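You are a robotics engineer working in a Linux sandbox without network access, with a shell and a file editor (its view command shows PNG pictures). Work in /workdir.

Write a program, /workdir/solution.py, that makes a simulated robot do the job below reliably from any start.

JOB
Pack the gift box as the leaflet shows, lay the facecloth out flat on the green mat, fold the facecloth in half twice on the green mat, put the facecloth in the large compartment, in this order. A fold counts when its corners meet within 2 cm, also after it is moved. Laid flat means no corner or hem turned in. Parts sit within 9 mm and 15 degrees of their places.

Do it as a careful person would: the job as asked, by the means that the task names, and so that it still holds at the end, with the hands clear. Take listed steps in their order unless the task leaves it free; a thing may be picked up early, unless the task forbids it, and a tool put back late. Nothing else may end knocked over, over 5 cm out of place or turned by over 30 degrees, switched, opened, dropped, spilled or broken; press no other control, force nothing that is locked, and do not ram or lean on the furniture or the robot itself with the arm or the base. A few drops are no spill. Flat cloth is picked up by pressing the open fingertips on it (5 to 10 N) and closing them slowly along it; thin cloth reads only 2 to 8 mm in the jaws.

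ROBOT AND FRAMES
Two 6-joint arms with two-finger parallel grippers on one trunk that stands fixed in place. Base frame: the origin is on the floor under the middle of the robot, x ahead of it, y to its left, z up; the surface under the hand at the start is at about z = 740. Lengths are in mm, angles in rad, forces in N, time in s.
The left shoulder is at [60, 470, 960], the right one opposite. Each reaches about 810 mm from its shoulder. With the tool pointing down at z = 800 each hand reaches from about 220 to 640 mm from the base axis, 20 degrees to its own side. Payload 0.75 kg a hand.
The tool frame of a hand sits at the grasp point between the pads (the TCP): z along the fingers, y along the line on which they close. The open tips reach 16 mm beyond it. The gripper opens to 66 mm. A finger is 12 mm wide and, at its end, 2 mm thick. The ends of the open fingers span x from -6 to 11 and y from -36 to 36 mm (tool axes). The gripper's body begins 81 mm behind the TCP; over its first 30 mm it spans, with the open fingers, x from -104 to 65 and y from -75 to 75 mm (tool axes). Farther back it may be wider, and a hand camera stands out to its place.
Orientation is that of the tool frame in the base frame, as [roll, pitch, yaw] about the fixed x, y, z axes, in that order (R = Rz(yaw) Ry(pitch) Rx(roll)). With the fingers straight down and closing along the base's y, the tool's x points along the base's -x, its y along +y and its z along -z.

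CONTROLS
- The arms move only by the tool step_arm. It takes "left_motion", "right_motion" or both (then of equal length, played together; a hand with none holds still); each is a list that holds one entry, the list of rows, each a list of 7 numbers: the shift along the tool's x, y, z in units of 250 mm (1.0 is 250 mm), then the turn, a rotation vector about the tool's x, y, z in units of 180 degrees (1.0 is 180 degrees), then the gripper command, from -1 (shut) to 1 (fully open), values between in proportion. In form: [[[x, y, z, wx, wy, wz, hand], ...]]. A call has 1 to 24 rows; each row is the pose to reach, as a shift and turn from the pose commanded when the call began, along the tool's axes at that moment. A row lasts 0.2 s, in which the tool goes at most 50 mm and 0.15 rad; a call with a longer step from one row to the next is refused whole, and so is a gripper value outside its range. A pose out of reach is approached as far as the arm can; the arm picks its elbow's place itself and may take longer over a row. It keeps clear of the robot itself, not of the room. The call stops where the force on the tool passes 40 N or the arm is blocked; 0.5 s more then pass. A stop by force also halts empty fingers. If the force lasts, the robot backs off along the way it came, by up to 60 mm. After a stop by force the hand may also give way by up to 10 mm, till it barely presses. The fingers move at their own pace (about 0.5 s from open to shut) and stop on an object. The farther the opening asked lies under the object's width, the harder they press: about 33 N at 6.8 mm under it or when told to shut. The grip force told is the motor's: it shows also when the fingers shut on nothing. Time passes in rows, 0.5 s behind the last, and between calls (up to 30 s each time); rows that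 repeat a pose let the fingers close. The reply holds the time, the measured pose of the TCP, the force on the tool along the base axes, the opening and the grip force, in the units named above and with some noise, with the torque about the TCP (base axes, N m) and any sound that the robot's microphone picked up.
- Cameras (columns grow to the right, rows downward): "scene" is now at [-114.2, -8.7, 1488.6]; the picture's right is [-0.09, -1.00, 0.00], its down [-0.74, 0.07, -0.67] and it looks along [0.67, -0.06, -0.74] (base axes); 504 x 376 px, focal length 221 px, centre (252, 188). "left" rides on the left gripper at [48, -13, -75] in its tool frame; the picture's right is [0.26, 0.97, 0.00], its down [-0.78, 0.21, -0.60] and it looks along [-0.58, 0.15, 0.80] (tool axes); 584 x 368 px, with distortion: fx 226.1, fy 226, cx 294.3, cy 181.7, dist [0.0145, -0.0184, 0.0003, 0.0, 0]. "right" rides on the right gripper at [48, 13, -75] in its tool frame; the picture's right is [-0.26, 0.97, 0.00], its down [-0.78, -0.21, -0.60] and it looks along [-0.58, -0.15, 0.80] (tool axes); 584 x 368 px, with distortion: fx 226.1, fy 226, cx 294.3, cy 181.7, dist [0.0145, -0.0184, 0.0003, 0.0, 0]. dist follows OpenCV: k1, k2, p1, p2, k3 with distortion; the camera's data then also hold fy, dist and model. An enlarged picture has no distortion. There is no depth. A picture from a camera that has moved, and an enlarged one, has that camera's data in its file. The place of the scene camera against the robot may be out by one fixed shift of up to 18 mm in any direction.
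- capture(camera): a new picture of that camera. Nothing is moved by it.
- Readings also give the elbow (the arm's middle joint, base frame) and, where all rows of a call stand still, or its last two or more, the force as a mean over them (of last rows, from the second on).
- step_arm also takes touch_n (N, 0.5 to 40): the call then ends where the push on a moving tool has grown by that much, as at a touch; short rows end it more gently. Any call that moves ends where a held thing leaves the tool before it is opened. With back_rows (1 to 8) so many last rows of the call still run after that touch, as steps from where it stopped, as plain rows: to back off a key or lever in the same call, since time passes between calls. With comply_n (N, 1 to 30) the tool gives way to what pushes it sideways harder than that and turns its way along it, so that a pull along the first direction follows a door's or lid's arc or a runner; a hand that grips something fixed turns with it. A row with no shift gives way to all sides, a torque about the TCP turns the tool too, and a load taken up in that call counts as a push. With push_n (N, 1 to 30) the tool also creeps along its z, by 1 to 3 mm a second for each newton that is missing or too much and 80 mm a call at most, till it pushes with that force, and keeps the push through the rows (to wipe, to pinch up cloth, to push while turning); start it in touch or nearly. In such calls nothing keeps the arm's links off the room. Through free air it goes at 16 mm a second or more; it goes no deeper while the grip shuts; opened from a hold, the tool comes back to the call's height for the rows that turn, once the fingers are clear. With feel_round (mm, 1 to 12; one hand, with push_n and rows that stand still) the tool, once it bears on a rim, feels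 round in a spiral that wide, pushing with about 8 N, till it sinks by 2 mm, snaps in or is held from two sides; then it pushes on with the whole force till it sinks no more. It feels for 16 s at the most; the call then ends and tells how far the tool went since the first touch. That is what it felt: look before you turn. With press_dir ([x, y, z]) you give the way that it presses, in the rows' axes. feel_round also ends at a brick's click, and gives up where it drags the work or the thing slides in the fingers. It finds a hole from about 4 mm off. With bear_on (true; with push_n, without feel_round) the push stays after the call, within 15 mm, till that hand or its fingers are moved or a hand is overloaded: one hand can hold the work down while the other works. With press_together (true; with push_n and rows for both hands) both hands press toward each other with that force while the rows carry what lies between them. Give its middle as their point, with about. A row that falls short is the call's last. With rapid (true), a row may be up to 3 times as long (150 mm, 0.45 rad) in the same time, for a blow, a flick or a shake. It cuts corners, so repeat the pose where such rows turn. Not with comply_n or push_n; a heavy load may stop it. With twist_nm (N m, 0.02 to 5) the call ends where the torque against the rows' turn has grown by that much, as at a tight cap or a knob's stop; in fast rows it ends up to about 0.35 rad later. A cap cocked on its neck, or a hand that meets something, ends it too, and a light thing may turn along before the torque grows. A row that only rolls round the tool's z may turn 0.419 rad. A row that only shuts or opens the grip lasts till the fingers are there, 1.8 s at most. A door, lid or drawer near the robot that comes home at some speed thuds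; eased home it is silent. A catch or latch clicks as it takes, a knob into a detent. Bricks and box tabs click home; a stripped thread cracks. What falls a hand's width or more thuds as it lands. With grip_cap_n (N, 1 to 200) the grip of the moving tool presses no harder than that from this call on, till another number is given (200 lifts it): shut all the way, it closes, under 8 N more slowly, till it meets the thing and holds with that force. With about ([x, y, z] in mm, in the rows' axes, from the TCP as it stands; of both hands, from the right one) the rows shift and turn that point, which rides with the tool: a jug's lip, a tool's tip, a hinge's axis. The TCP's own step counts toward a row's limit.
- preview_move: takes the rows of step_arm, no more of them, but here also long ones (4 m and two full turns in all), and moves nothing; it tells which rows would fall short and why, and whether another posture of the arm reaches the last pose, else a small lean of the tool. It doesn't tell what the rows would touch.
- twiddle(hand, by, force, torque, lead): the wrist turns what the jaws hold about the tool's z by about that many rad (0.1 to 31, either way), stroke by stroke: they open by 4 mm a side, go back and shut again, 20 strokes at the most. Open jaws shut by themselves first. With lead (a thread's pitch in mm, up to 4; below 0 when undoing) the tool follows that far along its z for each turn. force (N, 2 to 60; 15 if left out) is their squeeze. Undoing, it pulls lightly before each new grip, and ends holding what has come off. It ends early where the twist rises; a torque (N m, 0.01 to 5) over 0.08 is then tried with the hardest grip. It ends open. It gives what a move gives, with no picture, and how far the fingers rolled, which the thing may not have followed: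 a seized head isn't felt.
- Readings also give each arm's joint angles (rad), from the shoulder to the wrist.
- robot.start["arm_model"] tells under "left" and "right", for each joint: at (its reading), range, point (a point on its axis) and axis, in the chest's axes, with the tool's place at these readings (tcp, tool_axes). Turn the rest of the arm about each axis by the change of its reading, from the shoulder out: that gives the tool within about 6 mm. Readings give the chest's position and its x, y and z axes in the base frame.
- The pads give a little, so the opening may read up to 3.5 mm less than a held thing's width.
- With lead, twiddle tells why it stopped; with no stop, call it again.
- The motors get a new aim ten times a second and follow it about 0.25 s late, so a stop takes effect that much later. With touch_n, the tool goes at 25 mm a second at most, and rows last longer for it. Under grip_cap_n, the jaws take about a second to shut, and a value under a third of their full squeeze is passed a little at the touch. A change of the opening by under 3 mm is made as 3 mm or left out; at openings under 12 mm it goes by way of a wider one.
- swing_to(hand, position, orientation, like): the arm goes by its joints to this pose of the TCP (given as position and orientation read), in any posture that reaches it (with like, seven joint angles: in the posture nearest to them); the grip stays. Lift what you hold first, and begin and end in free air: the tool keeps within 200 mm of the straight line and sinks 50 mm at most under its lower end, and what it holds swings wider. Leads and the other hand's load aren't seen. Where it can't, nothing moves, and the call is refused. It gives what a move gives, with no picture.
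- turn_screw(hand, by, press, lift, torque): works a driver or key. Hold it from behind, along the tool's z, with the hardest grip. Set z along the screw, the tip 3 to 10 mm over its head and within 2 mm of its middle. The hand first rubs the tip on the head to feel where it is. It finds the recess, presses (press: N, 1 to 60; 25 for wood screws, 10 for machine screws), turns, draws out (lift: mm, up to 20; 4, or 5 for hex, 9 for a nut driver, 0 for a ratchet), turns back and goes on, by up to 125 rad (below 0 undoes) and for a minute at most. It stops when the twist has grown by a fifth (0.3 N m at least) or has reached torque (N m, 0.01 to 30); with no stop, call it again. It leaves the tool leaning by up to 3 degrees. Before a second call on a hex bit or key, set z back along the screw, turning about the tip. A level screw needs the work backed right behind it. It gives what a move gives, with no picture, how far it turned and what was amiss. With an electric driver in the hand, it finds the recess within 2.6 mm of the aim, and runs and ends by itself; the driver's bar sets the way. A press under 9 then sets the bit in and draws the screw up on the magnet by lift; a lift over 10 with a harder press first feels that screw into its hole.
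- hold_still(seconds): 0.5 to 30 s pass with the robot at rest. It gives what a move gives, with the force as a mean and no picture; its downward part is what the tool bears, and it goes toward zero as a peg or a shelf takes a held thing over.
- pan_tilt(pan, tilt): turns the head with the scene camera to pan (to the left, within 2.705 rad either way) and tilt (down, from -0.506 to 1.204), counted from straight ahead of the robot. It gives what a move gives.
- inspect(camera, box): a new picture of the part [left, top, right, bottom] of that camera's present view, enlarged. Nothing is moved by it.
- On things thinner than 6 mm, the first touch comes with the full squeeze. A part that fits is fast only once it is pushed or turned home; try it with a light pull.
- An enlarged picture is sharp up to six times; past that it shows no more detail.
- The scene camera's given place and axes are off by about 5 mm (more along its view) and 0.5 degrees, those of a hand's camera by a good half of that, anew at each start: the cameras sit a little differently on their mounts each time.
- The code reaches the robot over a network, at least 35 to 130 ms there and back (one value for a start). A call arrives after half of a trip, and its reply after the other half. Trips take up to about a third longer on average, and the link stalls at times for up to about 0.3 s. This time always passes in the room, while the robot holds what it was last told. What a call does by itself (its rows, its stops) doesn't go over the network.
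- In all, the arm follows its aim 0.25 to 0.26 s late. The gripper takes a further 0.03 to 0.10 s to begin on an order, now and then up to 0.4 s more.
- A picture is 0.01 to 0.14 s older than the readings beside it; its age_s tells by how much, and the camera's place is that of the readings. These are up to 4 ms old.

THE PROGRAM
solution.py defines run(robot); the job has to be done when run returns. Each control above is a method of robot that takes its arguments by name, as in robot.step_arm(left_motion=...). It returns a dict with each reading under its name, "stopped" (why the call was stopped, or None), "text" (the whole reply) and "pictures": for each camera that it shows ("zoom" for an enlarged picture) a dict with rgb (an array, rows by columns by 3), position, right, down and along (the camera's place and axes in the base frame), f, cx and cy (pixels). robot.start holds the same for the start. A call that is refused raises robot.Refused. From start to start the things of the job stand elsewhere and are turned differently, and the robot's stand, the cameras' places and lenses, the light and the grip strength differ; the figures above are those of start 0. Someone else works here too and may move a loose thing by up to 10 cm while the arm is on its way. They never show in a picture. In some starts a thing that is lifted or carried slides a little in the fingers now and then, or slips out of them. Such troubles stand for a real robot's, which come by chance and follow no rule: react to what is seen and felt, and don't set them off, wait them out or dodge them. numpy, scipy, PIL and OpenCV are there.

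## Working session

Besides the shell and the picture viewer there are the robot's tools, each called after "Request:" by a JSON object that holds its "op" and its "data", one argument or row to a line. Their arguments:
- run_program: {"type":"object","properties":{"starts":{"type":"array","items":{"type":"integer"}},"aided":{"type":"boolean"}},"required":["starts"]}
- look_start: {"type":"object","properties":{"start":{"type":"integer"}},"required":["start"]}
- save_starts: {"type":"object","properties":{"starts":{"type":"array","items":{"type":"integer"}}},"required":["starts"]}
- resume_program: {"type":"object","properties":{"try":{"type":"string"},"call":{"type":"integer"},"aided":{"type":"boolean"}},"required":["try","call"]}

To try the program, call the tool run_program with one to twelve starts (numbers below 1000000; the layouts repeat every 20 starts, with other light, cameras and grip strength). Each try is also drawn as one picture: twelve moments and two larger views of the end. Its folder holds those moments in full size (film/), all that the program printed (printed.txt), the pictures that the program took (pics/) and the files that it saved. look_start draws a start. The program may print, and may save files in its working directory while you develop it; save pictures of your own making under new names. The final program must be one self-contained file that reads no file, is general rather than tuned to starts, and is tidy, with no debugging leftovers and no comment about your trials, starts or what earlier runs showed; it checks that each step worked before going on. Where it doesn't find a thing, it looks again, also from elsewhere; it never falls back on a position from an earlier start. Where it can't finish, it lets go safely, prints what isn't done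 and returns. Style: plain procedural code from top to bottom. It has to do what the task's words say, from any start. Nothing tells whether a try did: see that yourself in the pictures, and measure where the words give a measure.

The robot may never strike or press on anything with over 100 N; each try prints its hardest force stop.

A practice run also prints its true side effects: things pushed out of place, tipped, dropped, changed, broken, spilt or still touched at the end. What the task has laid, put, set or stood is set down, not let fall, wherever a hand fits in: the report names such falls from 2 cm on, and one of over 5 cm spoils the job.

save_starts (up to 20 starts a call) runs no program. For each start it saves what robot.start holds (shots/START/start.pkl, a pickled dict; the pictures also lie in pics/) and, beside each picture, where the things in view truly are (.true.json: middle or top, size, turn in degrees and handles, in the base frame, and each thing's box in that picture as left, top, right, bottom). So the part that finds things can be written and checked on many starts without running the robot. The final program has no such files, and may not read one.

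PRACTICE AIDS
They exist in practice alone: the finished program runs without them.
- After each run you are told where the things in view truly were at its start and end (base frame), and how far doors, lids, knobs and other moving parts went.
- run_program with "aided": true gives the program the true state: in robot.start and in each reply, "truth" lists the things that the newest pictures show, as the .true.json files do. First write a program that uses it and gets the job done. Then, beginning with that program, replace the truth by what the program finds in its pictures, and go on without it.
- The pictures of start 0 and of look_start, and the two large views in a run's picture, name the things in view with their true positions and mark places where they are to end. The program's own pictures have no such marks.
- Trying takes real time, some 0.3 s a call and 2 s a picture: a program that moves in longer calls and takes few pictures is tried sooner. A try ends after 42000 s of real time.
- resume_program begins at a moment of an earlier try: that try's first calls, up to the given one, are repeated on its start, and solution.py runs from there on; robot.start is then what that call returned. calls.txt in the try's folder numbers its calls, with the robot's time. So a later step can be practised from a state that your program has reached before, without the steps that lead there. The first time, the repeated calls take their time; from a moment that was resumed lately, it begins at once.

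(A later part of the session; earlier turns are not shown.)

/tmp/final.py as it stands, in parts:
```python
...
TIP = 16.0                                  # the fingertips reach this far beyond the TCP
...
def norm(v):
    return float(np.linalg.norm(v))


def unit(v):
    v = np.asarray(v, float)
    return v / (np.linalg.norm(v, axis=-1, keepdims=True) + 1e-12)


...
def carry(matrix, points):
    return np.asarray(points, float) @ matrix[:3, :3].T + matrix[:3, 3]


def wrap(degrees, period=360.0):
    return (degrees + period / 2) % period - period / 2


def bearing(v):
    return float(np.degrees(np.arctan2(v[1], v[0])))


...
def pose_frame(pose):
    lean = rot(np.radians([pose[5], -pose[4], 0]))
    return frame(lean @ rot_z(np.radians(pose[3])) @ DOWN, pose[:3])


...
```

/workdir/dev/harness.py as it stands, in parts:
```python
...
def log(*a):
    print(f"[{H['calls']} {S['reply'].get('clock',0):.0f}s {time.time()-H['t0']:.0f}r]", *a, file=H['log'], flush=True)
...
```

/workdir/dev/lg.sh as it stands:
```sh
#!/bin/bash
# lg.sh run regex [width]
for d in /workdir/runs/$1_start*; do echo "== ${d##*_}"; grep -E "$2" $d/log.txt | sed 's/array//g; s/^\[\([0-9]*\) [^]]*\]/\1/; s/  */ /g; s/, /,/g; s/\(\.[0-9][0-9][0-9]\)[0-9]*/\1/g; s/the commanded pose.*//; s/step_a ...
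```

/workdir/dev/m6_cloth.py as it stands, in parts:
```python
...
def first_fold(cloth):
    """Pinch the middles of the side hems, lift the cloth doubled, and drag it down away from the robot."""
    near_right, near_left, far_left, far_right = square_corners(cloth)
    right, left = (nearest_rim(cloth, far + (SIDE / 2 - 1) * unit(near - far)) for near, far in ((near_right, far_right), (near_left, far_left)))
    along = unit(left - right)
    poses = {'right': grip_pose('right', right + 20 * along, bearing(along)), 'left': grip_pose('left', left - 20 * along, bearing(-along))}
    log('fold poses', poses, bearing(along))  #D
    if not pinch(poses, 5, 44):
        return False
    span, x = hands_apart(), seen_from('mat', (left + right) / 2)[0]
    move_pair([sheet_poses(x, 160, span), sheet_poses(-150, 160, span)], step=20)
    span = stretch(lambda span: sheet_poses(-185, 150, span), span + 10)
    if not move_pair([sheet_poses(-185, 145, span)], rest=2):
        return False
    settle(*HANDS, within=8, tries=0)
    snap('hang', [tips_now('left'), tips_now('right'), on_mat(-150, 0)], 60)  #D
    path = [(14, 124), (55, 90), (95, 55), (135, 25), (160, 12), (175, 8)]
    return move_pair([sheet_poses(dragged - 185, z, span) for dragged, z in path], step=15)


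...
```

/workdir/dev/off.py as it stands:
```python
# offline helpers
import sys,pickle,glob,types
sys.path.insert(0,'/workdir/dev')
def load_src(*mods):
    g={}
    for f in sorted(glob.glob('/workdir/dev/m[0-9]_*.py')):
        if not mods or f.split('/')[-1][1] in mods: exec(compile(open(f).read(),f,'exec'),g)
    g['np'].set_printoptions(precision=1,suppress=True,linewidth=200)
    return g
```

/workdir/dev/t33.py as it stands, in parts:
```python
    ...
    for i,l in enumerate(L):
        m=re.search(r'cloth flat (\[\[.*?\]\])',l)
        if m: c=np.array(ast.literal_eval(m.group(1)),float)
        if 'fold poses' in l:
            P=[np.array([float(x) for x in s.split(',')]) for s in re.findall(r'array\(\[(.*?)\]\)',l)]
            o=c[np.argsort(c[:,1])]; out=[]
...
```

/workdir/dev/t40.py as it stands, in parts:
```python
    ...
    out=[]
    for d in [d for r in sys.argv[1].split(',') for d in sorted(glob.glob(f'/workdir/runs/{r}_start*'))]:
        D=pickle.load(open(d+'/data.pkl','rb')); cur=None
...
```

Request:
{"op": "run_program", "data": {
  "starts": [0,2,3,4,6,7,11,13,15,16,17,19],
  "aided": true
}}

```text
start 0: the program ran to its end; ended at 1588 s after 899 calls; force stops 0; side effects: none; picture: runs/050_start0/film.png
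truly, at the start (base frame, mm): gift box middle [451.0, -225.0, 760.0], turned -90.0 degrees; squid can middle [551.0, -403.0, 790.0], turned -120.0 degrees; meat loaf can middle [382.0, -421.0, 790.0], turned -83.0 degrees; bean can middle [462.0, -380.0, 790.0], turned 61.0 degrees; soap pack middle [494.0, -493.0, 790.0], turned -87.0 degrees; candle pack middle [337.0, -525.0, 801.0], turned -93.0 degrees; coffee pack middle [580.0, -493.0, 791.0], turned -88.0 degrees; biscuit pack middle [429.0, -528.0, 796.0], turned 3.0 degrees; facecloth middle [440.0, 68.0, 768.0], its own corners [[410.0, 137.0, 756.0], [469.0, 82.0, 746.0], [485.0, 137.0, 767.0], [342.0, -16.0, 747.0]], 21% lying open; green mat top [446.0, 97.0, 744.0], turned -89.0 degrees; large compartment top [384.0, -225.0, 743.0], turned -90.0 degrees; green mat middle [446.0, 97.0, 742.0], turned -89.0 degrees; gift goods board middle [451.0, -445.0, 743.0], turned -90.0 degrees
truly, at the end (base frame, mm): gift box middle [453.0, -224.0, 760.0], turned -90.0 degrees; squid can middle [585.0, -157.0, 787.0], turned -104.0 degrees; meat loaf can middle [584.0, -225.0, 787.0], turned -53.0 degrees; bean can middle [585.0, -290.0, 787.0], turned 90.0 degrees; soap pack middle [517.0, -149.0, 787.0], turned -90.0 degrees; candle pack middle [514.0, -199.0, 798.0], turned 89.0 degrees; coffee pack middle [515.0, -249.0, 788.0], turned 90.0 degrees; biscuit pack middle [517.0, -301.0, 793.0], turned 90.0 degrees; facecloth middle [369.0, 9.0, 765.0], its own corners [[332.0, -76.0, 747.0], [356.0, -74.0, 747.0], [364.0, -17.0, 747.0], [296.0, -31.0, 747.0]], 22% lying open; green mat top [446.0, 97.0, 744.0], turned -89.0 degrees; large compartment top [385.0, -224.0, 743.0], turned -90.0 degrees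; gift goods board middle [451.0, -445.0, 743.0], turned -90.0 degrees
[0, 0, 0]
RuntimeError: time limit

start 2: the program ran to its end; ended at 1811 s after 997 calls; force stops 0; side effects: none; picture: runs/050_start2/film.png
truly, at the start (base frame, mm): gift box middle [501.0, -175.0, 760.0], turned -90.0 degrees; squid can middle [601.0, -353.0, 790.0], turned -120.0 degrees; meat loaf can middle [472.0, -520.0, 784.0], turned 63.0 degrees; bean can middle [501.0, -353.0, 790.0], turned -40.0 degrees; soap pack middle [476.0, -425.0, 790.0], turned 91.0 degrees; candle pack middle [372.0, -443.0, 801.0], turned -94.0 degrees; coffee pack middle [630.0, -443.0, 791.0], turned -88.0 degrees; biscuit pack middle [404.0, -361.0, 796.0], turned 4.0 degrees; facecloth middle [467.0, 132.0, 768.0], its own corners [[456.0, 203.0, 762.0], [502.0, 141.0, 746.0], [537.0, 180.0, 763.0], [342.0, 75.0, 754.0]], 22% lying open; green mat top [490.0, 136.0, 744.0], turned -92.0 degrees; large compartment top [434.0, -175.0, 743.0], turned -90.0 degrees; green mat middle [490.0, 136.0, 742.0], turned -92.0 degrees; gift goods board middle [501.0, -395.0, 743.0], turned -90.0 degrees
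truly, at the end (base frame, mm): gift box middle [502.0, -174.0, 760.0], turned -90.0 degrees; squid can middle [636.0, -106.0, 787.0], turned -39.0 degrees; meat loaf can middle [636.0, -172.0, 787.0], turned 75.0 degrees; bean can middle [637.0, -239.0, 787.0], turned -55.0 degrees; soap pack middle [566.0, -98.0, 787.0], turned 91.0 degrees; candle pack middle [566.0, -152.0, 798.0], turned -90.0 degrees; coffee pack middle [567.0, -200.0, 788.0], turned -90.0 degrees; biscuit pack middle [566.0, -251.0, 793.0], turned 89.0 degrees; facecloth middle [387.0, 48.0, 768.0], its own corners [[377.0, -16.0, 747.0], [384.0, -4.0, 747.0], [400.0, 0.0, 746.0], [340.0, -6.0, 747.0]], 19% lying open; green mat top [490.0, 136.0, 744.0], turned -92.0 degrees; large compartment top [435.0, -174.0, 743.0], turned -90.0 degrees
[1, 0, 0]
RuntimeError: time limit

start 3: the program ran to its end; ended at 1800 s after 999 calls; force stops 0; side effects: none; picture: runs/050_start3/film.png
truly, at the start (base frame, mm): gift box middle [501.0, -175.0, 760.0], turned -90.0 degrees; squid can middle [601.0, -353.0, 790.0], turned -120.0 degrees; meat loaf can middle [387.0, -356.0, 790.0], turned -44.0 degrees; bean can middle [501.0, -353.0, 790.0], turned -40.0 degrees; soap pack middle [473.0, -478.0, 790.0], turned -32.0 degrees; candle pack middle [369.0, -467.0, 801.0], turned -40.0 degrees; coffee pack middle [630.0, -443.0, 791.0], turned -88.0 degrees; biscuit pack middle [563.0, -525.0, 790.0], turned -93.0 degrees; facecloth middle [492.0, 94.0, 766.0], its own corners [[484.0, 163.0, 755.0], [526.0, 101.0, 746.0], [553.0, 146.0, 759.0], [365.0, 34.0, 751.0]], 23% lying open; green mat top [498.0, 132.0, 744.0], turned -89.0 degrees; large compartment top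 [434.0, -175.0, 743.0], turned -90.0 degrees; green mat middle [498.0, 132.0, 742.0], turned -89.0 degrees; gift goods board middle [501.0, -395.0, 743.0], turned -90.0 degrees
truly, at the end (base frame, mm): gift box middle [502.0, -174.0, 760.0], turned -90.0 degrees; squid can middle [633.0, -109.0, 787.0], turned -43.0 degrees; meat loaf can middle [634.0, -175.0, 787.0], turned -32.0 degrees; bean can middle [637.0, -241.0, 787.0], turned -23.0 degrees; soap pack middle [567.0, -96.0, 787.0], turned -89.0 degrees; candle pack middle [567.0, -150.0, 798.0], turned 90.0 degrees; coffee pack middle [565.0, -198.0, 788.0], turned -90.0 degrees; biscuit pack middle [565.0, -249.0, 793.0], turned -90.0 degrees; facecloth middle [411.0, 43.0, 770.0], its own corners [[416.0, -17.0, 747.0], [422.0, 76.0, 747.0], [377.0, -12.0, 747.0], [414.0, -18.0, 751.0]], 19% lying open; green mat top [498.0, 132.0, 744.0], turned -89.0 degrees; large compartment top [435.0, -174.0, 743.0], turned -90.0 degrees
[1, 0]
RuntimeError: time limit

start 4: the program ran to its end; ended at 1572 s after 968 calls; force stops 3, the hardest at 47 N; side effects: none; picture: runs/050_start4/film.png
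truly, at the start (base frame, mm): gift box middle [451.0, -125.0, 760.0], turned -90.0 degrees; squid can middle [551.0, -303.0, 790.0], turned -120.0 degrees; meat loaf can middle [321.0, -382.0, 790.0], turned -97.0 degrees; bean can middle [451.0, -361.0, 790.0], turned -103.0 degrees; soap pack middle [364.0, -472.0, 784.0], turned -138.0 degrees; candle pack middle [472.0, -485.0, 795.0], turned -116.0 degrees; coffee pack middle [580.0, -393.0, 791.0], turned -88.0 degrees; biscuit pack middle [333.0, -298.0, 796.0], turned 78.0 degrees; facecloth middle [492.0, 129.0, 766.0], its own corners [[448.0, 185.0, 763.0], [521.0, 147.0, 746.0], [512.0, 199.0, 748.0], [418.0, 12.0, 748.0]], 23% lying open; green mat top [436.0, 188.0, 744.0], turned -90.0 degrees; large compartment top [384.0, -125.0, 743.0], turned -90.0 degrees; gift goods board middle [451.0, -345.0, 743.0], turned -90.0 degrees; green mat middle [436.0, 188.0, 742.0], turned -90.0 degrees
truly, at the end (base frame, mm): gift box middle [452.0, -124.0, 760.0], turned -90.0 degrees; squid can middle [584.0, -58.0, 787.0], turned -76.0 degrees; meat loaf can middle [583.0, -126.0, 787.0], turned -83.0 degrees; bean can middle [586.0, -190.0, 787.0], turned -71.0 degrees; soap pack middle [515.0, -51.0, 787.0], turned -90.0 degrees; candle pack middle [514.0, -103.0, 798.0], turned -90.0 degrees; coffee pack middle [517.0, -151.0, 788.0], turned -91.0 degrees; biscuit pack middle [514.0, -197.0, 793.0], turned 91.0 degrees; facecloth middle [326.0, 145.0, 764.0], its own corners [[271.0, 103.0, 757.0], [285.0, 146.0, 746.0], [306.0, 20.0, 753.0], [307.0, 20.0, 759.0]], 23% lying open; green mat top [436.0, 188.0, 744.0], turned -90.0 degrees; large compartment top [385.0, -124.0, 743.0], turned -90.0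 degrees
[1, 0]
RuntimeError: time limit

start 6: the program ran to its end; ended at 1503 s after 917 calls; force stops 0; side effects: none; picture: runs/050_start6/film.png
truly, at the start (base frame, mm): gift box middle [451.0, -125.0, 760.0], turned -90.0 degrees; squid can middle [551.0, -303.0, 790.0], turned -120.0 degrees; meat loaf can middle [364.0, -470.0, 784.0], turned -106.0 degrees; bean can middle [389.0, -292.0, 790.0], turned 150.0 degrees; soap pack middle [494.0, -393.0, 790.0], turned -87.0 degrees; candle pack middle [489.0, -478.0, 795.0], turned -122.0 degrees; coffee pack middle [580.0, -393.0, 791.0], turned -88.0 degrees; biscuit pack middle [369.0, -373.0, 796.0], turned 59.0 degrees; facecloth middle [462.0, 205.0, 766.0], its own corners [[454.0, 269.0, 768.0], [494.0, 210.0, 746.0], [510.0, 261.0, 751.0], [335.0, 153.0, 750.0]], 24% lying open; green mat top [438.0, 180.0, 744.0], turned -89.0 degrees; large compartment top [384.0, -125.0, 743.0], turned -90.0 degrees; gift goods board middle [451.0, -345.0, 743.0], turned -90.0 degrees; green mat middle [438.0, 180.0, 742.0], turned -89.0 degrees
truly, at the end (base frame, mm): gift box middle [451.0, -124.0, 760.0], turned -90.0 degrees; squid can middle [584.0, -56.0, 787.0], turned -91.0 degrees; meat loaf can middle [585.0, -123.0, 787.0], turned -77.0 degrees; bean can middle [585.0, -192.0, 787.0], turned 164.0 degrees; soap pack middle [517.0, -48.0, 787.0], turned 91.0 degrees; candle pack middle [516.0, -99.0, 798.0], turned -90.0 degrees; coffee pack middle [515.0, -150.0, 788.0], turned -89.0 degrees; biscuit pack middle [515.0, -200.0, 793.0], turned 90.0 degrees; facecloth middle [364.0, 116.0, 768.0], its own corners [[337.0, 168.0, 747.0], [337.0, 132.0, 746.0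], [342.0, 52.0, 751.0], [285.0, 62.0, 746.0]], 24% lying open; green mat top [438.0, 180.0, 744.0], turned -89.0 degrees; large compartment top [384.0, -124.0, 743.0], turned -90.0 degrees
[1, 1]
RuntimeError: time limit

start 7: the program ran to its end; ended at 1786 s after 1020 calls; force stops 0; side effects: none; picture: runs/050_start7/film.png
truly, at the start (base frame, mm): gift box middle [501.0, -175.0, 760.0], turned -90.0 degrees; squid can middle [601.0, -353.0, 790.0], turned -120.0 degrees; meat loaf can middle [550.0, -527.0, 784.0], turned -126.0 degrees; bean can middle [396.0, -334.0, 790.0], turned -123.0 degrees; soap pack middle [439.0, -534.0, 784.0], turned 107.0 degrees; candle pack middle [391.0, -433.0, 801.0], turned 25.0 degrees; coffee pack middle [573.0, -441.0, 791.0], turned -72.0 degrees; biscuit pack middle [479.0, -389.0, 796.0], turned -159.0 degrees; facecloth middle [500.0, 152.0, 766.0], its own corners [[490.0, 221.0, 760.0], [535.0, 159.0, 746.0], [559.0, 206.0, 756.0], [373.0, 95.0, 753.0]], 23% lying open; green mat top [498.0, 136.0, 744.0], turned -91.0 degrees; large compartment top [434.0, -175.0, 743.0], turned -90.0 degrees; green mat middle [498.0, 136.0, 742.0], turned -91.0 degrees; gift goods board middle [501.0, -395.0, 743.0], turned -90.0 degrees
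truly, at the end (base frame, mm): gift box middle [502.0, -174.0, 760.0], turned -90.0 degrees; squid can middle [635.0, -102.0, 787.0], turned -30.0 degrees; meat loaf can middle [636.0, -174.0, 787.0], turned -97.0 degrees; bean can middle [636.0, -239.0, 787.0], turned -138.0 degrees; soap pack middle [568.0, -99.0, 787.0], turned 90.0 degrees; candle pack middle [566.0, -149.0, 798.0], turned -90.0 degrees; coffee pack middle [564.0, -198.0, 788.0], turned 90.0 degrees; biscuit pack middle [566.0, -251.0, 793.0], turned -90.0 degrees; facecloth middle [425.0, 74.0, 767.0], its own corners [[427.0, 32.0, 747.0], [465.0, 96.0, 753.0], [374.0, 102.0, 748.0], [387.0, 3.0, 750.0]], 25% lying open; green mat top [498.0, 136.0, 744.0], turned -91.0 degrees; large compartment top [435.0, -174.0, 743.0], turned -90.0 degrees
[1, 1, 1]
RuntimeError: time limit

start 11: the program ran to its end; ended at 597 s after 283 calls; force stops 0; side effects: none; picture: runs/050_start11/film.png
truly, at the start (base frame, mm): gift box middle [473.0, -223.0, 760.0], turned -90.0 degrees; squid can middle [551.0, -403.0, 790.0], turned -120.0 degrees; meat loaf can middle [357.0, -464.0, 790.0], turned -12.0 degrees; bean can middle [334.0, -381.0, 790.0], turned -2.0 degrees; soap pack middle [441.0, -484.0, 790.0], turned -125.0 degrees; candle pack middle [319.0, -574.0, 795.0], turned -165.0 degrees; coffee pack middle [580.0, -493.0, 791.0], turned -88.0 degrees; biscuit pack middle [419.0, -579.0, 790.0], turned -169.0 degrees; facecloth middle [409.0, 73.0, 764.0], its own corners [[402.0, 159.0, 758.0], [446.0, 90.0, 746.0], [501.0, 20.0, 747.0], [296.0, 36.0, 747.0]], 28% lying open; green mat top [451.0, 93.0, 744.0], turned -89.0 degrees; large compartment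 top [406.0, -223.0, 743.0], turned -90.0 degrees; green mat middle [451.0, 93.0, 742.0], turned -89.0 degrees; gift goods board middle [451.0, -445.0, 743.0], turned -90.0 degrees
truly, at the end (base frame, mm): gift box middle [474.0, -223.0, 760.0], turned -90.0 degrees; squid can middle [608.0, -154.0, 787.0], turned -92.0 degrees; meat loaf can middle [608.0, -221.0, 787.0], turned 33.0 degrees; bean can middle [607.0, -290.0, 787.0], turned 32.0 degrees; soap pack middle [540.0, -145.0, 787.0], turned -90.0 degrees; candle pack middle [539.0, -197.0, 798.0], turned -90.0 degrees; coffee pack middle [574.0, -490.0, 791.0], turned -95.0 degrees; biscuit pack middle [419.0, -579.0, 790.0], turned -169.0 degrees; facecloth middle [409.0, 73.0, 764.0], its own corners [[402.0, 159.0, 758.0], [446.0, 90.0, 746.0], [501.0, 20.0, 747.0], [296.0, 36.0, 747.0]], 28% lying open; green mat top [451.0, 93.0, 744.0], turned -89.0 degrees; large compartment top [406.0, -223.0, 743.0], turned -90.0 degrees; gift goods board middle [451.0, -445.0, 743.0], turned -90.0 degrees; brown duster middle [606.0, -647.0, 752.0], its own corners [[570.0, -587.0, 743.0], [561.0, -604.0, 745.0], [542.0, -606.0, 743.0], [558.0, -592.0, 760.0]], 30% lying open; red lead middle [867.0, -462.0, 749.0]; white lead middle [867.0, -522.0, 749.0]; yellow lead middle [867.0, -401.0, 749.0]
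RuntimeError: the coffee pack is not in its cell

start 13: the program ran to its end; ended at 1879 s after 1080 calls; force stops 0; side effects: none; picture: runs/050_start13/film.png
truly, at the start (base frame, mm): gift box middle [501.0, -175.0, 760.0], turned -90.0 degrees; squid can middle [601.0, -353.0, 790.0], turned -120.0 degrees; meat loaf can middle [401.0, -353.0, 790.0], turned -80.0 degrees; bean can middle [476.0, -379.0, 790.0], turned 0.0 degrees; soap pack middle [544.0, -443.0, 790.0], turned -87.0 degrees; candle pack middle [548.0, -583.0, 795.0], turned 170.0 degrees; coffee pack middle [630.0, -443.0, 791.0], turned -88.0 degrees; biscuit pack middle [370.0, -464.0, 796.0], turned -42.0 degrees; facecloth middle [462.0, 120.0, 767.0], its own corners [[453.0, 189.0, 764.0], [496.0, 127.0, 746.0], [525.0, 169.0, 766.0], [347.0, 57.0, 747.0]], 23% lying open; green mat top [491.0, 144.0, 744.0], turned -91.0 degrees; large compartment top [434.0, -175.0, 743.0], turned -90.0 degrees; green mat middle [491.0, 144.0, 742.0], turned -91.0 degrees; gift goods board middle [501.0, -395.0, 743.0], turned -90.0 degrees
truly, at the end (base frame, mm): gift box middle [502.0, -175.0, 760.0], turned -90.0 degrees; squid can middle [631.0, -109.0, 787.0], turned -61.0 degrees; meat loaf can middle [634.0, -173.0, 787.0], turned -66.0 degrees; bean can middle [635.0, -241.0, 787.0], turned 12.0 degrees; soap pack middle [568.0, -99.0, 787.0], turned -91.0 degrees; candle pack middle [564.0, -148.0, 798.0], turned 90.0 degrees; coffee pack middle [567.0, -200.0, 788.0], turned -90.0 degrees; biscuit pack middle [566.0, -250.0, 793.0], turned -89.0 degrees; facecloth middle [415.0, 112.0, 763.0], its own corners [[407.0, 106.0, 747.0], [374.0, 31.0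, 746.0], [403.0, -5.0, 747.0], [418.0, 85.0, 747.0]], 29% lying open; green mat top [491.0, 144.0, 744.0], turned -91.0 degrees; large compartment top [434.0, -175.0, 743.0], turned -90.0 degrees
[0, 0]
RuntimeError: time limit

start 15: the program ran to its end; ended at 1818 s after 1096 calls; force stops 0; side effects: none; picture: runs/050_start15/film.png
truly, at the start (base frame, mm): gift box middle [452.0, -174.0, 760.0], turned -89.0 degrees; squid can middle [551.0, -353.0, 790.0], turned -120.0 degrees; meat loaf can middle [366.0, -360.0, 790.0], turned 105.0 degrees; bean can middle [451.0, -353.0, 790.0], turned -40.0 degrees; soap pack middle [442.0, -447.0, 790.0], turned 71.0 degrees; candle pack middle [358.0, -524.0, 795.0], turned -111.0 degrees; coffee pack middle [580.0, -443.0, 791.0], turned -88.0 degrees; biscuit pack middle [467.0, -529.0, 790.0], turned -129.0 degrees; facecloth middle [437.0, 134.0, 767.0], its own corners [[428.0, 204.0, 763.0], [472.0, 142.0, 746.0], [503.0, 182.0, 770.0], [323.0, 71.0, 748.0]], 23% lying open; green mat top [442.0, 175.0, 744.0], turned -86.0 degrees; large compartment top [384.0, -175.0, 743.0], turned -89.0 degrees; green mat middle [442.0, 175.0, 742.0], turned -86.0 degrees; gift goods board middle [451.0, -395.0, 743.0], turned -90.0 degrees
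truly, at the end (base frame, mm): gift box middle [453.0, -173.0, 760.0], turned -89.0 degrees; squid can middle [585.0, -103.0, 787.0], turned -102.0 degrees; meat loaf can middle [585.0, -169.0, 787.0], turned 136.0 degrees; bean can middle [587.0, -239.0, 787.0], turned -10.0 degrees; soap pack middle [515.0, -94.0, 787.0], turned 91.0 degrees; candle pack middle [515.0, -148.0, 798.0], turned -89.0 degrees; coffee pack middle [517.0, -197.0, 788.0], turned -89.0 degrees; biscuit pack middle [517.0, -247.0, 793.0], turned -89.0 degrees; facecloth middle [357.0, 99.0, 765.0], its own corners [[364.0, 23.0, 747.0], [344.0, 31.0, 746.0], [300.0, 32.0, 747.0], [332.0, 149.0, 746.0]], 24% lying open; green mat top [443.0, 175.0, 744.0], turned -87.0 degrees; large compartment top [385.0, -175.0, 743.0], turned -89.0 degrees
[0, 1]
RuntimeError: time limit

start 16: the program ran to its end; ended at 1838 s after 1026 calls; force stops 0; side effects: none; picture: runs/050_start16/film.png
truly, at the start (base frame, mm): gift box middle [451.0, -225.0, 760.0], turned -90.0 degrees; squid can middle [551.0, -403.0, 790.0], turned -120.0 degrees; meat loaf can middle [334.0, -422.0, 790.0], turned -95.0 degrees; bean can middle [464.0, -379.0, 790.0], turned 140.0 degrees; soap pack middle [429.0, -491.0, 790.0], turned -104.0 degrees; candle pack middle [332.0, -579.0, 795.0], turned 114.0 degrees; coffee pack middle [580.0, -493.0, 791.0], turned -88.0 degrees; biscuit pack middle [488.0, -570.0, 790.0], turned 167.0 degrees; facecloth middle [441.0, 70.0, 767.0], its own corners [[419.0, 136.0, 762.0], [474.0, 85.0, 746.0], [503.0, 119.0, 782.0], [326.0, 0.0, 748.0]], 23% lying open; green mat top [436.0, 120.0, 744.0], turned -92.0 degrees; large compartment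 top [384.0, -225.0, 743.0], turned -90.0 degrees; green mat middle [436.0, 120.0, 742.0], turned -92.0 degrees; gift goods board middle [451.0, -445.0, 743.0], turned -90.0 degrees
truly, at the end (base frame, mm): gift box middle [452.0, -224.0, 760.0], turned -90.0 degrees; squid can middle [585.0, -156.0, 787.0], turned -87.0 degrees; meat loaf can middle [583.0, -223.0, 787.0], turned -50.0 degrees; bean can middle [584.0, -291.0, 787.0], turned -178.0 degrees; soap pack middle [514.0, -148.0, 787.0], turned -90.0 degrees; candle pack middle [516.0, -197.0, 798.0], turned -90.0 degrees; coffee pack middle [515.0, -249.0, 788.0], turned 90.0 degrees; biscuit pack middle [515.0, -300.0, 793.0], turned -90.0 degrees; facecloth middle [385.0, 63.0, 763.0], its own corners [[467.0, 114.0, 747.0], [452.0, 53.0, 747.0], [342.0, -6.0, 747.0], [342.0, 112.0, 747.0]], 29% lying open; green mat top [437.0, 120.0, 744.0], turned -92.0 degrees; large compartment top [384.0, -224.0, 743.0], turned -90.0 degrees; gift goods board middle [451.0, -445.0, 743.0], turned -90.0 degrees
[0, 0, 0, 0]
RuntimeError: time limit

start 17: the program ran to its end; ended at 1746 s after 989 calls; force stops 0; side effects: none; picture: runs/050_start17/film.png
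truly, at the start (base frame, mm): gift box middle [501.0, -175.0, 760.0], turned -90.0 degrees; squid can middle [601.0, -353.0, 790.0], turned -120.0 degrees; meat loaf can middle [413.0, -326.0, 790.0], turned -175.0 degrees; bean can middle [501.0, -353.0, 790.0], turned -40.0 degrees; soap pack middle [544.0, -443.0, 790.0], turned -87.0 degrees; candle pack middle [401.0, -529.0, 795.0], turned 180.0 degrees; coffee pack middle [630.0, -443.0, 791.0], turned -88.0 degrees; biscuit pack middle [399.0, -448.0, 796.0], turned 136.0 degrees; facecloth middle [462.0, 153.0, 766.0], its own corners [[450.0, 223.0, 762.0], [496.0, 162.0, 746.0], [515.0, 209.0, 756.0], [335.0, 94.0, 753.0]], 23% lying open; green mat top [506.0, 135.0, 744.0], turned -90.0 degrees; large compartment top [434.0, -175.0, 743.0], turned -90.0 degrees; gift goods board middle [501.0, -395.0, 743.0], turned -90.0 degrees; green mat middle [506.0, 135.0, 742.0], turned -90.0 degrees
truly, at the end (base frame, mm): gift box middle [502.0, -174.0, 760.0], turned -90.0 degrees; squid can middle [634.0, -107.0, 787.0], turned -45.0 degrees; meat loaf can middle [634.0, -175.0, 787.0], turned -175.0 degrees; bean can middle [634.0, -242.0, 787.0], turned -22.0 degrees; soap pack middle [567.0, -99.0, 787.0], turned -90.0 degrees; candle pack middle [569.0, -149.0, 798.0], turned -90.0 degrees; coffee pack middle [566.0, -199.0, 788.0], turned -90.0 degrees; biscuit pack middle [565.0, -250.0, 793.0], turned 91.0 degrees; facecloth middle [420.0, 69.0, 766.0], its own corners [[392.0, -13.0, 747.0], [435.0, 1.0, 747.0], [471.0, 70.0, 747.0], [431.0, 45.0, 747.0]], 24% lying open; green mat top [506.0, 135.0, 744.0], turned -90.0 degrees; large compartment top [435.0, -174.0, 743.0], turned -90.0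 degrees
[0, 1, 1]
RuntimeError: time limit

start 19: the program ran to its end; ended at 1667 s after 916 calls; force stops 0; side effects: none; picture: runs/050_start19/film.png
truly, at the start (base frame, mm): gift box middle [451.0, -125.0, 760.0], turned -90.0 degrees; squid can middle [551.0, -303.0, 790.0], turned -120.0 degrees; meat loaf can middle [381.0, -377.0, 790.0], turned 14.0 degrees; bean can middle [467.0, -277.0, 790.0], turned -75.0 degrees; soap pack middle [494.0, -393.0, 790.0], turned -87.0 degrees; candle pack middle [424.0, -472.0, 795.0], turned 88.0 degrees; coffee pack middle [580.0, -393.0, 791.0], turned -88.0 degrees; biscuit pack middle [332.0, -453.0, 790.0], turned 94.0 degrees; facecloth middle [400.0, 197.0, 767.0], its own corners [[379.0, 273.0, 769.0], [454.0, 222.0, 747.0], [450.0, 249.0, 747.0], [295.0, 114.0, 748.0]], 24% lying open; green mat top [444.0, 184.0, 744.0], turned -88.0 degrees; large compartment top [384.0, -125.0, 743.0], turned -90.0 degrees; green mat middle [444.0, 184.0, 742.0], turned -88.0 degrees; gift goods board middle [451.0, -345.0, 743.0], turned -90.0 degrees
truly, at the end (base frame, mm): gift box middle [451.0, -125.0, 760.0], turned -90.0 degrees; squid can middle [582.0, -55.0, 787.0], turned -92.0 degrees; meat loaf can middle [584.0, -125.0, 787.0], turned 26.0 degrees; bean can middle [584.0, -191.0, 787.0], turned -57.0 degrees; soap pack middle [518.0, -48.0, 787.0], turned -89.0 degrees; candle pack middle [517.0, -98.0, 798.0], turned 90.0 degrees; coffee pack middle [515.0, -152.0, 788.0], turned -90.0 degrees; biscuit pack middle [514.0, -201.0, 793.0], turned 90.0 degrees; facecloth middle [428.0, 189.0, 750.0], its own corners [[290.0, 51.0, 765.0], [337.0, 307.0, 761.0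], [553.0, 342.0, 752.0], [561.0, 56.0, 747.0]], 86% lying open; green mat top [444.0, 184.0, 744.0], turned -88.0 degrees; large compartment top [384.0, -125.0, 743.0], turned -90.0 degrees
[0]
RuntimeError: time limit
```

```bash
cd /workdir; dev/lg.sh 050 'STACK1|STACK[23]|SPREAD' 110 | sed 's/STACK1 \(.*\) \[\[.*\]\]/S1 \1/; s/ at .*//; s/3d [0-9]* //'
```

```text
== start0
376 S1 True True a 5 b 4 sR 5 sL 3 [152,150]
402 STACK2 True True xy 10 [[-7,-3,9],[-8,-3,15],[-1,4,22]]
410 SPREAD mat 11.0 xy 10
437 STACK3 True xy 18 [[-11,-11,6],[-14,-8,10],[-15,7,19]]
444 SPREAD box 18.7 xy 18
613 S1 True True a 8 b 1 sR -1 sL -4 [151,152]
639 STACK2 True True xy 13 [[-8,1,7],[-7,1,13],[-5,12,22]]
647 SPREAD mat 12.7 xy 13
674 STACK3 True xy 19 [[-5,-5,6],[-5,0,12],[-5,14,20]]
681 SPREAD box 18.5 xy 19
812 S1 True True a 6 b 3 sR -2 sL -6 [151,151]
839 STACK2 True True xy 22 [[-8,4,10],[-8,-4,16],[-6,18,21]]
847 SPREAD mat 23.2 xy 22
874 STACK3 True xy 25 [[-9,0,10],[-7,-2,15],[-10,23,19]]
881 SPREAD box 26.0 xy 25
== start11
== start13
451 S1 True True a 6 b 4 sR -1 sL -1 [154,140]
478 STACK2 True True xy 10 [[-6,2,7],[-5,3,13],[-1,10,20]]
486 SPREAD mat 15.4 xy 10
513 STACK3 True xy 20 [[-3,-7,7],[-3,0,13],[-4,13,19]]
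520 SPREAD box 19.0 xy 20
973 S1 True True a 21 b 1 sR -6 sL -8 [155,153]
1018 STACK2 True True xy 29 [[-19,22,5],[-4,-2,14],[3,23,26]]
1026 SPREAD mat 27.4 xy 29
1053 STACK3 True xy 35 [[-23,12,6],[-9,2,18],[-13,33,24]]
1060 SPREAD box 34.8 xy 35
== start15
392 S1 True True a 3 b 4 sR -2 sL -6 [152,154]
419 STACK2 True True xy 14 [[-6,3,10],[-5,-2,16],[0,11,28]]
427 SPREAD mat 13.4 xy 14
454 STACK3 True xy 18 [[-4,-1,10],[-3,1,15],[-4,17,26]]
461 SPREAD box 20.0 xy 18
1007 S1 True True a 10 b 5 sR 4 sL 5 [153,150]
1034 STACK2 True True xy 10 [[-10,-3,6],[-10,0,16],[-9,5,25]]
1042 SPREAD mat 7.8 xy 10
1069 STACK3 True xy 29 [[19,14,2],[-5,3,9],[-10,12,17]]
1076 SPREAD box 15.6 xy 29
== start16
351 S1 True True a 10 b 7 sR 0 sL -1 [152,139]
377 STACK2 True True xy 15 [[-11,1,10],[-15,1,14],[-9,11,23]]
385 SPREAD mat 11.2 xy 15
411 STACK3 True xy 25 [[-18,1,9],[-8,-7,9],[-19,16,20]]
418 SPREAD box 24.6 xy 25
538 S1 True False a 4 b 5 sR -5 sL -8 [152,137]
633 S1 True False a 18 b 4 sR -7 sL -9 [155,137]
940 S1 True True a 8 b 3 sR 4 sL 8 [155,148]
968 STACK2 True True xy 16 [[-12,5,6],[-12,0,23],[0,10,25]]
976 SPREAD mat 18.0 xy 16
1001 STACK3 True xy 22 [[17,6,2],[-2,-5,19],[4,11,22]]
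1008 SPREAD box 18.8 xy 22
== start17
352 S1 True False a 22 b 3 sR -24 sL 21 [137,149]
530 S1 True True a 9 b 3 sR 2 sL 4 [154,152]
558 STACK2 True True xy 16 [[-8,-2,8],[-14,1,17],[-11,11,24]]
566 SPREAD mat 13.0 xy 16
593 STACK3 True xy 13 [[1,-12,5],[-3,-13,17],[-2,-6,23]]
600 SPREAD box 8.5 xy 13
900 S1 True True a 11 b 5 sR 7 sL 5 [153,139]
927 STACK2 True True xy 12 [[-11,-1,7],[-12,-3,13],[-10,6,22]]
935 SPREAD mat 9.5 xy 12
962 STACK3 True xy 9 [[0,-9,7],[-1,-9,13],[2,-2,23]]
969 SPREAD box 9.4 xy 9
== start19
384 S1 True False a 31 b 0 sR -9 sL -10 [159,137]
== start2
354 S1 True True a 4 b 2 sR -1 sL -3 [151,152]
380 STACK2 True True xy 11 [[-5,6,7],[-5,1,12],[-2,11,22]]
388 SPREAD mat 11.5 xy 11
415 STACK3 True xy 20 [[-8,-3,6],[-9,-2,12],[-14,14,19]]
422 SPREAD box 16.3 xy 20
627 S1 True True a 2 b 6 sR -1 sL -3 [151,152]
653 STACK2 True True xy 12 [[-4,2,9],[-7,-1,15],[1,8,25]]
661 SPREAD mat 11.3 xy 12
687 STACK3 True xy 21 [[0,-3,9],[-5,3,13],[-5,17,24]]
694 SPREAD box 20.6 xy 21
907 S1 True True a 5 b 1 sR -3 sL 0 [151,152]
935 STACK2 True True xy 12 [[-7,4,10],[-8,1,15],[-5,11,23]]
943 SPREAD mat 12.7 xy 12
970 STACK3 True xy 23 [[-13,-4,7],[-15,1,12],[-17,15,21]]
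977 SPREAD box 20.3 xy 23
== start3
710 S1 True True a 6 b 7 sR 2 sL 1 [155,153]
738 STACK2 True True xy 12 [[-8,3,8],[-7,-5,23],[-4,7,27]]
746 SPREAD mat 14.5 xy 12
772 STACK3 True xy 19 [[-10,-2,7],[-10,1,22],[-11,15,28]]
779 SPREAD box 17.5 xy 19
909 S1 True True a 19 b 2 sR 7 sL -1 [152,148]
937 STACK2 True True xy 20 [[19,3,3],[1,-5,9],[4,9,17]]
945 SPREAD mat 15.0 xy 20
972 STACK3 True xy 23 [[18,8,2],[0,7,8],[1,23,15]]
979 SPREAD box 23.0 xy 23
== start4
434 S1 True True a 11 b 3 sR -1 sL 0 [155,152]
462 STACK2 True True xy 14 [[-12,4,8],[-13,-3,14],[-11,9,22]]
468 SPREAD mat 22.1 xy 14
495 STACK3 True xy 26 [[-11,-5,7],[-18,-3,11],[-22,14,18]]
502 SPREAD box 17.4 xy 26
807 S1 True True a 14 b 2 sR -9 sL -8 [153,152]
835 STACK2 True True xy 17 [[-14,8,5],[-13,-7,11],[-10,10,21]]
841 SPREAD mat 26.2 xy 17
868 STACK3 True xy 22 [[-12,11,7],[-8,-2,13],[-11,19,20]]
875 SPREAD box 21.5 xy 22
== start6
381 S1 True True a 5 b -2 sR -1 sL 2 [151,152]
408 STACK2 True True xy 13 [[-7,4,7],[-8,1,12],[-8,10,22]]
416 SPREAD mat 10.7 xy 13
443 STACK3 True xy 23 [[-10,-3,6],[-12,0,11],[-18,14,21]]
450 SPREAD box 16.8 xy 23
830 S1 True True a 9 b 7 sR -4 sL -1 [151,153]
856 STACK2 True True xy 11 [[-9,4,3],[-11,0,8],[-7,9,22]]
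864 SPREAD mat 11.7 xy 11
890 STACK3 True xy 16 [[-2,-3,7],[-6,-2,12],[-4,13,21]]
897 SPREAD box 16.5 xy 16
== start7
362 S1 True True a 4 b 0 sR -4 sL 0 [152,151]
389 STACK2 True True xy 11 [[-5,4,7],[-3,-2,10],[-4,9,22]]
397 SPREAD mat 13.5 xy 11
423 STACK3 True xy 16 [[-5,-5,7],[-5,-5,13],[-9,10,21]]
430 SPREAD box 16.0 xy 16
737 S1 True True a 4 b 1 sR -2 sL 1 [151,150]
765 STACK2 True True xy 11 [[-5,3,7],[-3,-2,10],[-1,9,24]]
773 SPREAD mat 12.0 xy 11
800 STACK3 True xy 19 [[-4,-3,7],[-4,0,13],[-7,16,22]]
807 SPREAD box 15.1 xy 19
933 S1 True True a 6 b 3 sR 0 sL -4 [152,153]
960 STACK2 True True xy 12 [[8,-6,5],[-1,-11,14],[4,0,19]]
968 SPREAD mat 11.4 xy 12
995 STACK3 True xy 17 [[-5,-3,7],[-5,-7,14],[-8,10,18]]
1002 SPREAD box 16.6 xy 17
```

```bash
cd /workdir; grep -nE "coffee|gripped|down|STOP|Error" runs/050_start11/log.txt | sed 's/array//g; s/  */ /g' | cut -c1-150 | tail -42
```

```text
153:[187 368s 881r] gripped 55.9 10.1
158:[203 383s 901r] down [ 1.3 -0.2 0.4] [ 1.3 -0.1 1.7]
162:[211 393s 911r] fit coffee pack 0.85 d [-4.5 4. 3. ] y0 t0
163:[211 393s 914r] find coffee pack 0.85 d [-4.5 4. 3. ] y0 t0
165:[211 393s 915r] fit coffee pack 0.85 d [-4.5 4. 3. ] y0 t0
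166:[211 393s 917r] find coffee pack 0.85 d [-4.5 4. 3. ] y0 t0
168:[211 393s 917r] fit coffee pack 0.85 d [-4.5 4. 3. ] y0 t0
169:[213 404s 926r] hover coffee pack 0.28 d [-0.3 0.9 -0.8] y2 t0
172:[225 423s 949r] find coffee pack 0.86 d [ 0.7 0.3 -1.3] y0 t0
174:[225 423s 951r] fit coffee pack 0.86 d [ 0.6 0.3 -1.2] y0 t0
175:[225 423s 958r] find coffee pack 0.86 d [ 0.6 0.3 -1.2] y0 t0
177:[225 423s 960r] fit coffee pack 0.86 d [ 0.6 0.3 -1.2] y0 t0
178:[227 447s 977r] hover coffee pack 0.24 d [-0.3 1.1 -0.6] y1 t0
181:[232 455s 985r] find coffee pack 0.85 d [-4.5 4. 3. ] y0 t0
183:[232 455s 986r] fit coffee pack 0.85 d [-4.5 4. 3. ] y0 t0
184:[232 455s 989r] find coffee pack 0.85 d [-4.5 4. 3. ] y0 t0
186:[232 455s 989r] fit coffee pack 0.85 d [-4.5 4. 3. ] y0 t0
187:[234 466s 998r] hover coffee pack 0.26 d [-0.1 0.9 -1.2] y2 t0
190:[246 485s 1020r] find coffee pack 0.86 d [ 0.6 0.4 -1.1] y0 t0
192:[246 485s 1023r] fit coffee pack 0.86 d [ 0.5 0.4 -1. ] y0 t0
193:[246 485s 1029r] find coffee pack 0.86 d [ 0.5 0.4 -1.1] y0 t0
195:[246 485s 1031r] fit coffee pack 0.86 d [ 0.5 0.4 -1.1] y0 t0
196:[248 507s 1046r] hover coffee pack 0.2 d [-1.1 1.7 -0.1] y1 t0
199:[253 514s 1055r] find coffee pack 0.85 d [-4.5 4. 3. ] y0 t0
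201:[253 514s 1056r] fit coffee pack 0.85 d [-4.5 4. 3. ] y0 t0
202:[253 514s 1058r] find coffee pack 0.85 d [-4.5 4. 3. ] y0 t0
204:[253 514s 1059r] fit coffee pack 0.85 d [-4.5 4. 3. ] y0 t0
205:[255 526s 1067r] hover coffee pack 0.27 d [-0.1 0.8 -0.9] y2 t0
208:[267 544s 1090r] find coffee pack 0.86 d [ 0.8 0.1 -1.4] y1 t0
210:[267 544s 1092r] fit coffee pack 0.86 d [ 0.9 0.1 -1.4] y1 t0
211:[267 544s 1099r] find coffee pack 0.86 d [ 0.8 0.1 -1.4] y1 t0
213:[267 544s 1101r] fit coffee pack 0.86 d [ 0.8 0.1 -1.4] y1 t0
214:[269 568s 1117r] hover coffee pack 0.26 d [ 0.1 0.8 -1.1] y2 t0
217:[274 576s 1125r] find coffee pack 0.84 d [-4.6 4. 3. ] y0 t0
219:[274 576s 1126r] fit coffee pack 0.84 d [-4.6 4. 3. ] y0 t0
220:[274 576s 1128r] find coffee pack 0.84 d [-4.6 4. 3. ] y0 t0
222:[274 576s 1129r] fit coffee pack 0.84 d [-4.5 4. 3. ] y0 t0
223:[276 586s 1138r] hover coffee pack 0.32 d [-0. 0.6 -0.8] y3 t0
224:[280 592s 1142r] gripped 54.7 9.7
225:[281 592s 1144r] STOP step_arm stopped in row 3 (right hand): the held thing left the tool; the commanded pose is now the measured one
234: raise RuntimeError(f'the {name} is not in its cell')
235:RuntimeError: the coffee pack is not in its cell
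```

```bash
cd /workdir; ls -l --time-style=full-iso runs/050_start{0,7,19}/log.txt | cut -c30-; for s in 0 7 19; do tail -1 runs/050_start$s/log.txt; done
cat > dev/t43.py <<'EOF'
from off import *
import re
globals().update(load_src())
rows=[]
for d in [d for r in sys.argv[1].split(',') for d in sorted(glob.glob(f'/workdir/runs/{r}_start*'))]:
    L=open(d+'/log.txt').read().split('\n'); c=None
    for i,l in enumerate(L):
        if m:=re.search(r'cloth flat (\[\[.*?\]\])',l): c=np.array(eval(m.group(1)),float)
        if m:=re.search(r'\] flat area \S+ hems (\[.*?\])',l): hems=m.group(1)
        if 'fold poses' in l:
            P=[np.array(x.replace(',',' ').split(),float) for x in re.findall(r'array\(\[(.*?)\]\)',l)]; c0=c; h0=hems; pin=[]
        if m:=re.search(r'\] pinch (\d+) (.*)',l): pin=(pin if 'pin' in dir() else [])+[m.group(1)]; last=m.group(2)
        if m:=re.search(r'STACK1 .*a (\S+) b (\S+) sR (\S+) sL (\S+)',l):
            o=c0[np.argsort(c0[:,1])]; out=[]
            for p,q in zip(P,(o[:2],o[2:])):
                q=q[np.argsort(q[:,0])]; t=carry(pose_frame(p),(0,0,TIP)); u=unit((q[1]-q[0])*(1,1,0))
                out+=[(t-q[1])@u+138, norm(q[1]-q[0]), q[0,2]-744, norm(p[4:]), wrap(p[3]-bearing(u)-90,180)]
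            rows.append((int(m.group(1)),int(m.group(2)),int(m.group(3)),np.round(out).astype(int).tolist(),pin,d.split('/')[-1][:3]+d.split('start')[1]))
for r in sorted(rows): print(*r)
EOF
cd dev; python3 t43.py 049,050
```

```text
1 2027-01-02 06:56:45.814878877 +0000 runs/050_start0/log.txt
2 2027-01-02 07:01:55.782890206 +0000 runs/050_start19/log.txt
4 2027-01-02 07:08:09.778903875 +0000 runs/050_start7/log.txt
[899 1588s 4249r] end
[1020 1786s 4934r] end
[916 1667s 4559r] end
1 9 -2 [-1, 285, 8, 24, 0, -2, 288, 4, 0, -1] ['3'] 0495
2 5 0 [-2, 282, 3, 30, -9, -3, 287, 3, 0, -1] ['3'] 0495
2 6 -1 [0, 279, 3, 12, 1, -1, 283, 12, 0, 0] ['3'] 0502
3 1 2 [-1, 279, 9, 0, -2, -3, 289, 7, 0, -3] ['3'] 0499
3 4 -2 [-2, 288, 5, 24, 2, 2, 283, 8, 0, 1] ['3'] 05015
4 0 -4 [-3, 285, 4, 21, 2, -3, 274, 18, 0, -2] ['3'] 0507
4 1 -2 [-2, 285, 3, 18, 1, -1, 281, 13, 0, -1] ['3'] 0507
4 2 -6 [-1, 284, 4, 12, 2, -2, 285, 11, 0, 1] ['3'] 0492
4 2 -1 [-2, 283, 3, 18, -9, -1, 283, 7, 0, 1] ['3'] 0502
4 5 -5 [-4, 286, 4, 0, 4, -1, 281, 15, 0, 1] ['3'] 05016
5 -2 -1 [1, 281, 3, 21, -8, -4, 283, 12, 0, -1] ['3'] 0506
5 1 -3 [-1, 284, 7, 12, 1, -2, 285, 9, 0, -1] ['3'] 0502
5 4 5 [0, 280, 6, 0, -4, -5, 286, 7, 0, -6] ['3'] 0500
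5 8 1 [-2, 288, 4, 0, 2, 1, 283, 3, 0, 0] ['3'] 04911
6 3 -2 [0, 287, 8, 0, 2, -3, 284, 12, 0, 0] ['3'] 0500
6 3 0 [1, 280, 2, 9, 0, -4, 285, 7, 0, 0] ['3'] 0507
6 4 -1 [-2, 284, 3, 12, -1, -4, 286, 10, 0, -3] ['3'] 05013
6 7 2 [0, 280, 3, 12, 0, -1, 287, 3, 0, -1] ['3'] 0503
8 -1 -6 [-4, 288, 3, 0, 4, -1, 274, 16, 0, 2] ['3'] 04911
8 1 -1 [-2, 285, 3, 0, -1, -5, 287, 8, 0, -2] ['3'] 0500
8 2 -2 [2, 271, 6, 0, 1, -1, 278, 9, 0, 1] ['3'] 04914
8 3 4 [-2, 277, 3, 3, -4, -4, 288, 3, 0, -6] ['3'] 05016
9 3 2 [-1, 285, 3, 21, -10, 0, 287, 11, 0, -1] ['3'] 05017
9 7 -4 [-2, 281, 3, 15, 2, -3, 283, 14, 0, -1] ['3'] 0506
9 10 4 [-2, 277, 3, 0, -2, -4, 287, 3, 0, -5] ['3'] 04914
10 -3 -5 [-3, 286, 2, 0, 2, -5, 280, 17, 0, -2] ['3'] 0499
10 -2 5 [-2, 288, 3, 21, -42, -2, 277, 18, 0, 0] ['3'] 04918
10 5 4 [4, 276, 3, 18, -2, -3, 289, 5, 0, -3] ['3'] 05015
10 7 0 [1, 281, 4, 0, -1, -3, 288, 8, 0, -1] ['3'] 05016
11 3 -1 [-3, 287, 4, 18, 1, -3, 283, 3, 0, 0] ['3'] 0504
11 5 7 [1, 276, 3, 21, -11, -3, 287, 7, 0, -3] ['3'] 05017
11 7 -2 [-2, 286, 3, 18, 1, -3, 286, 3, 0, 0] ['3'] 0493
14 2 -9 [0, 286, 4, 15, 3, -2, 281, 8, 0, 1] ['3'] 0504
16 4 -10 [4, 285, 7, 21, 3, -2, 286, 5, 0, 3] ['3'] 0493
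18 4 -7 [2, 280, 3, 3, 1, -4, 285, 6, 0, 0] ['3'] 05016
19 2 7 [4, 282, 3, 18, -9, -2, 287, 10, 0, 0] ['3'] 0503
21 1 -6 [1, 282, 3, 15, 1, -1, 286, 6, 0, 0] ['3'] 05013
22 3 -24 [1, 275, 4, 21, -34, -2, 286, 7, 0, -4] ['3'] 05017
31 0 -9 [0, 280, 3, 21, -1, -2, 281, 14, 0, -3] ['3'] 05019
```

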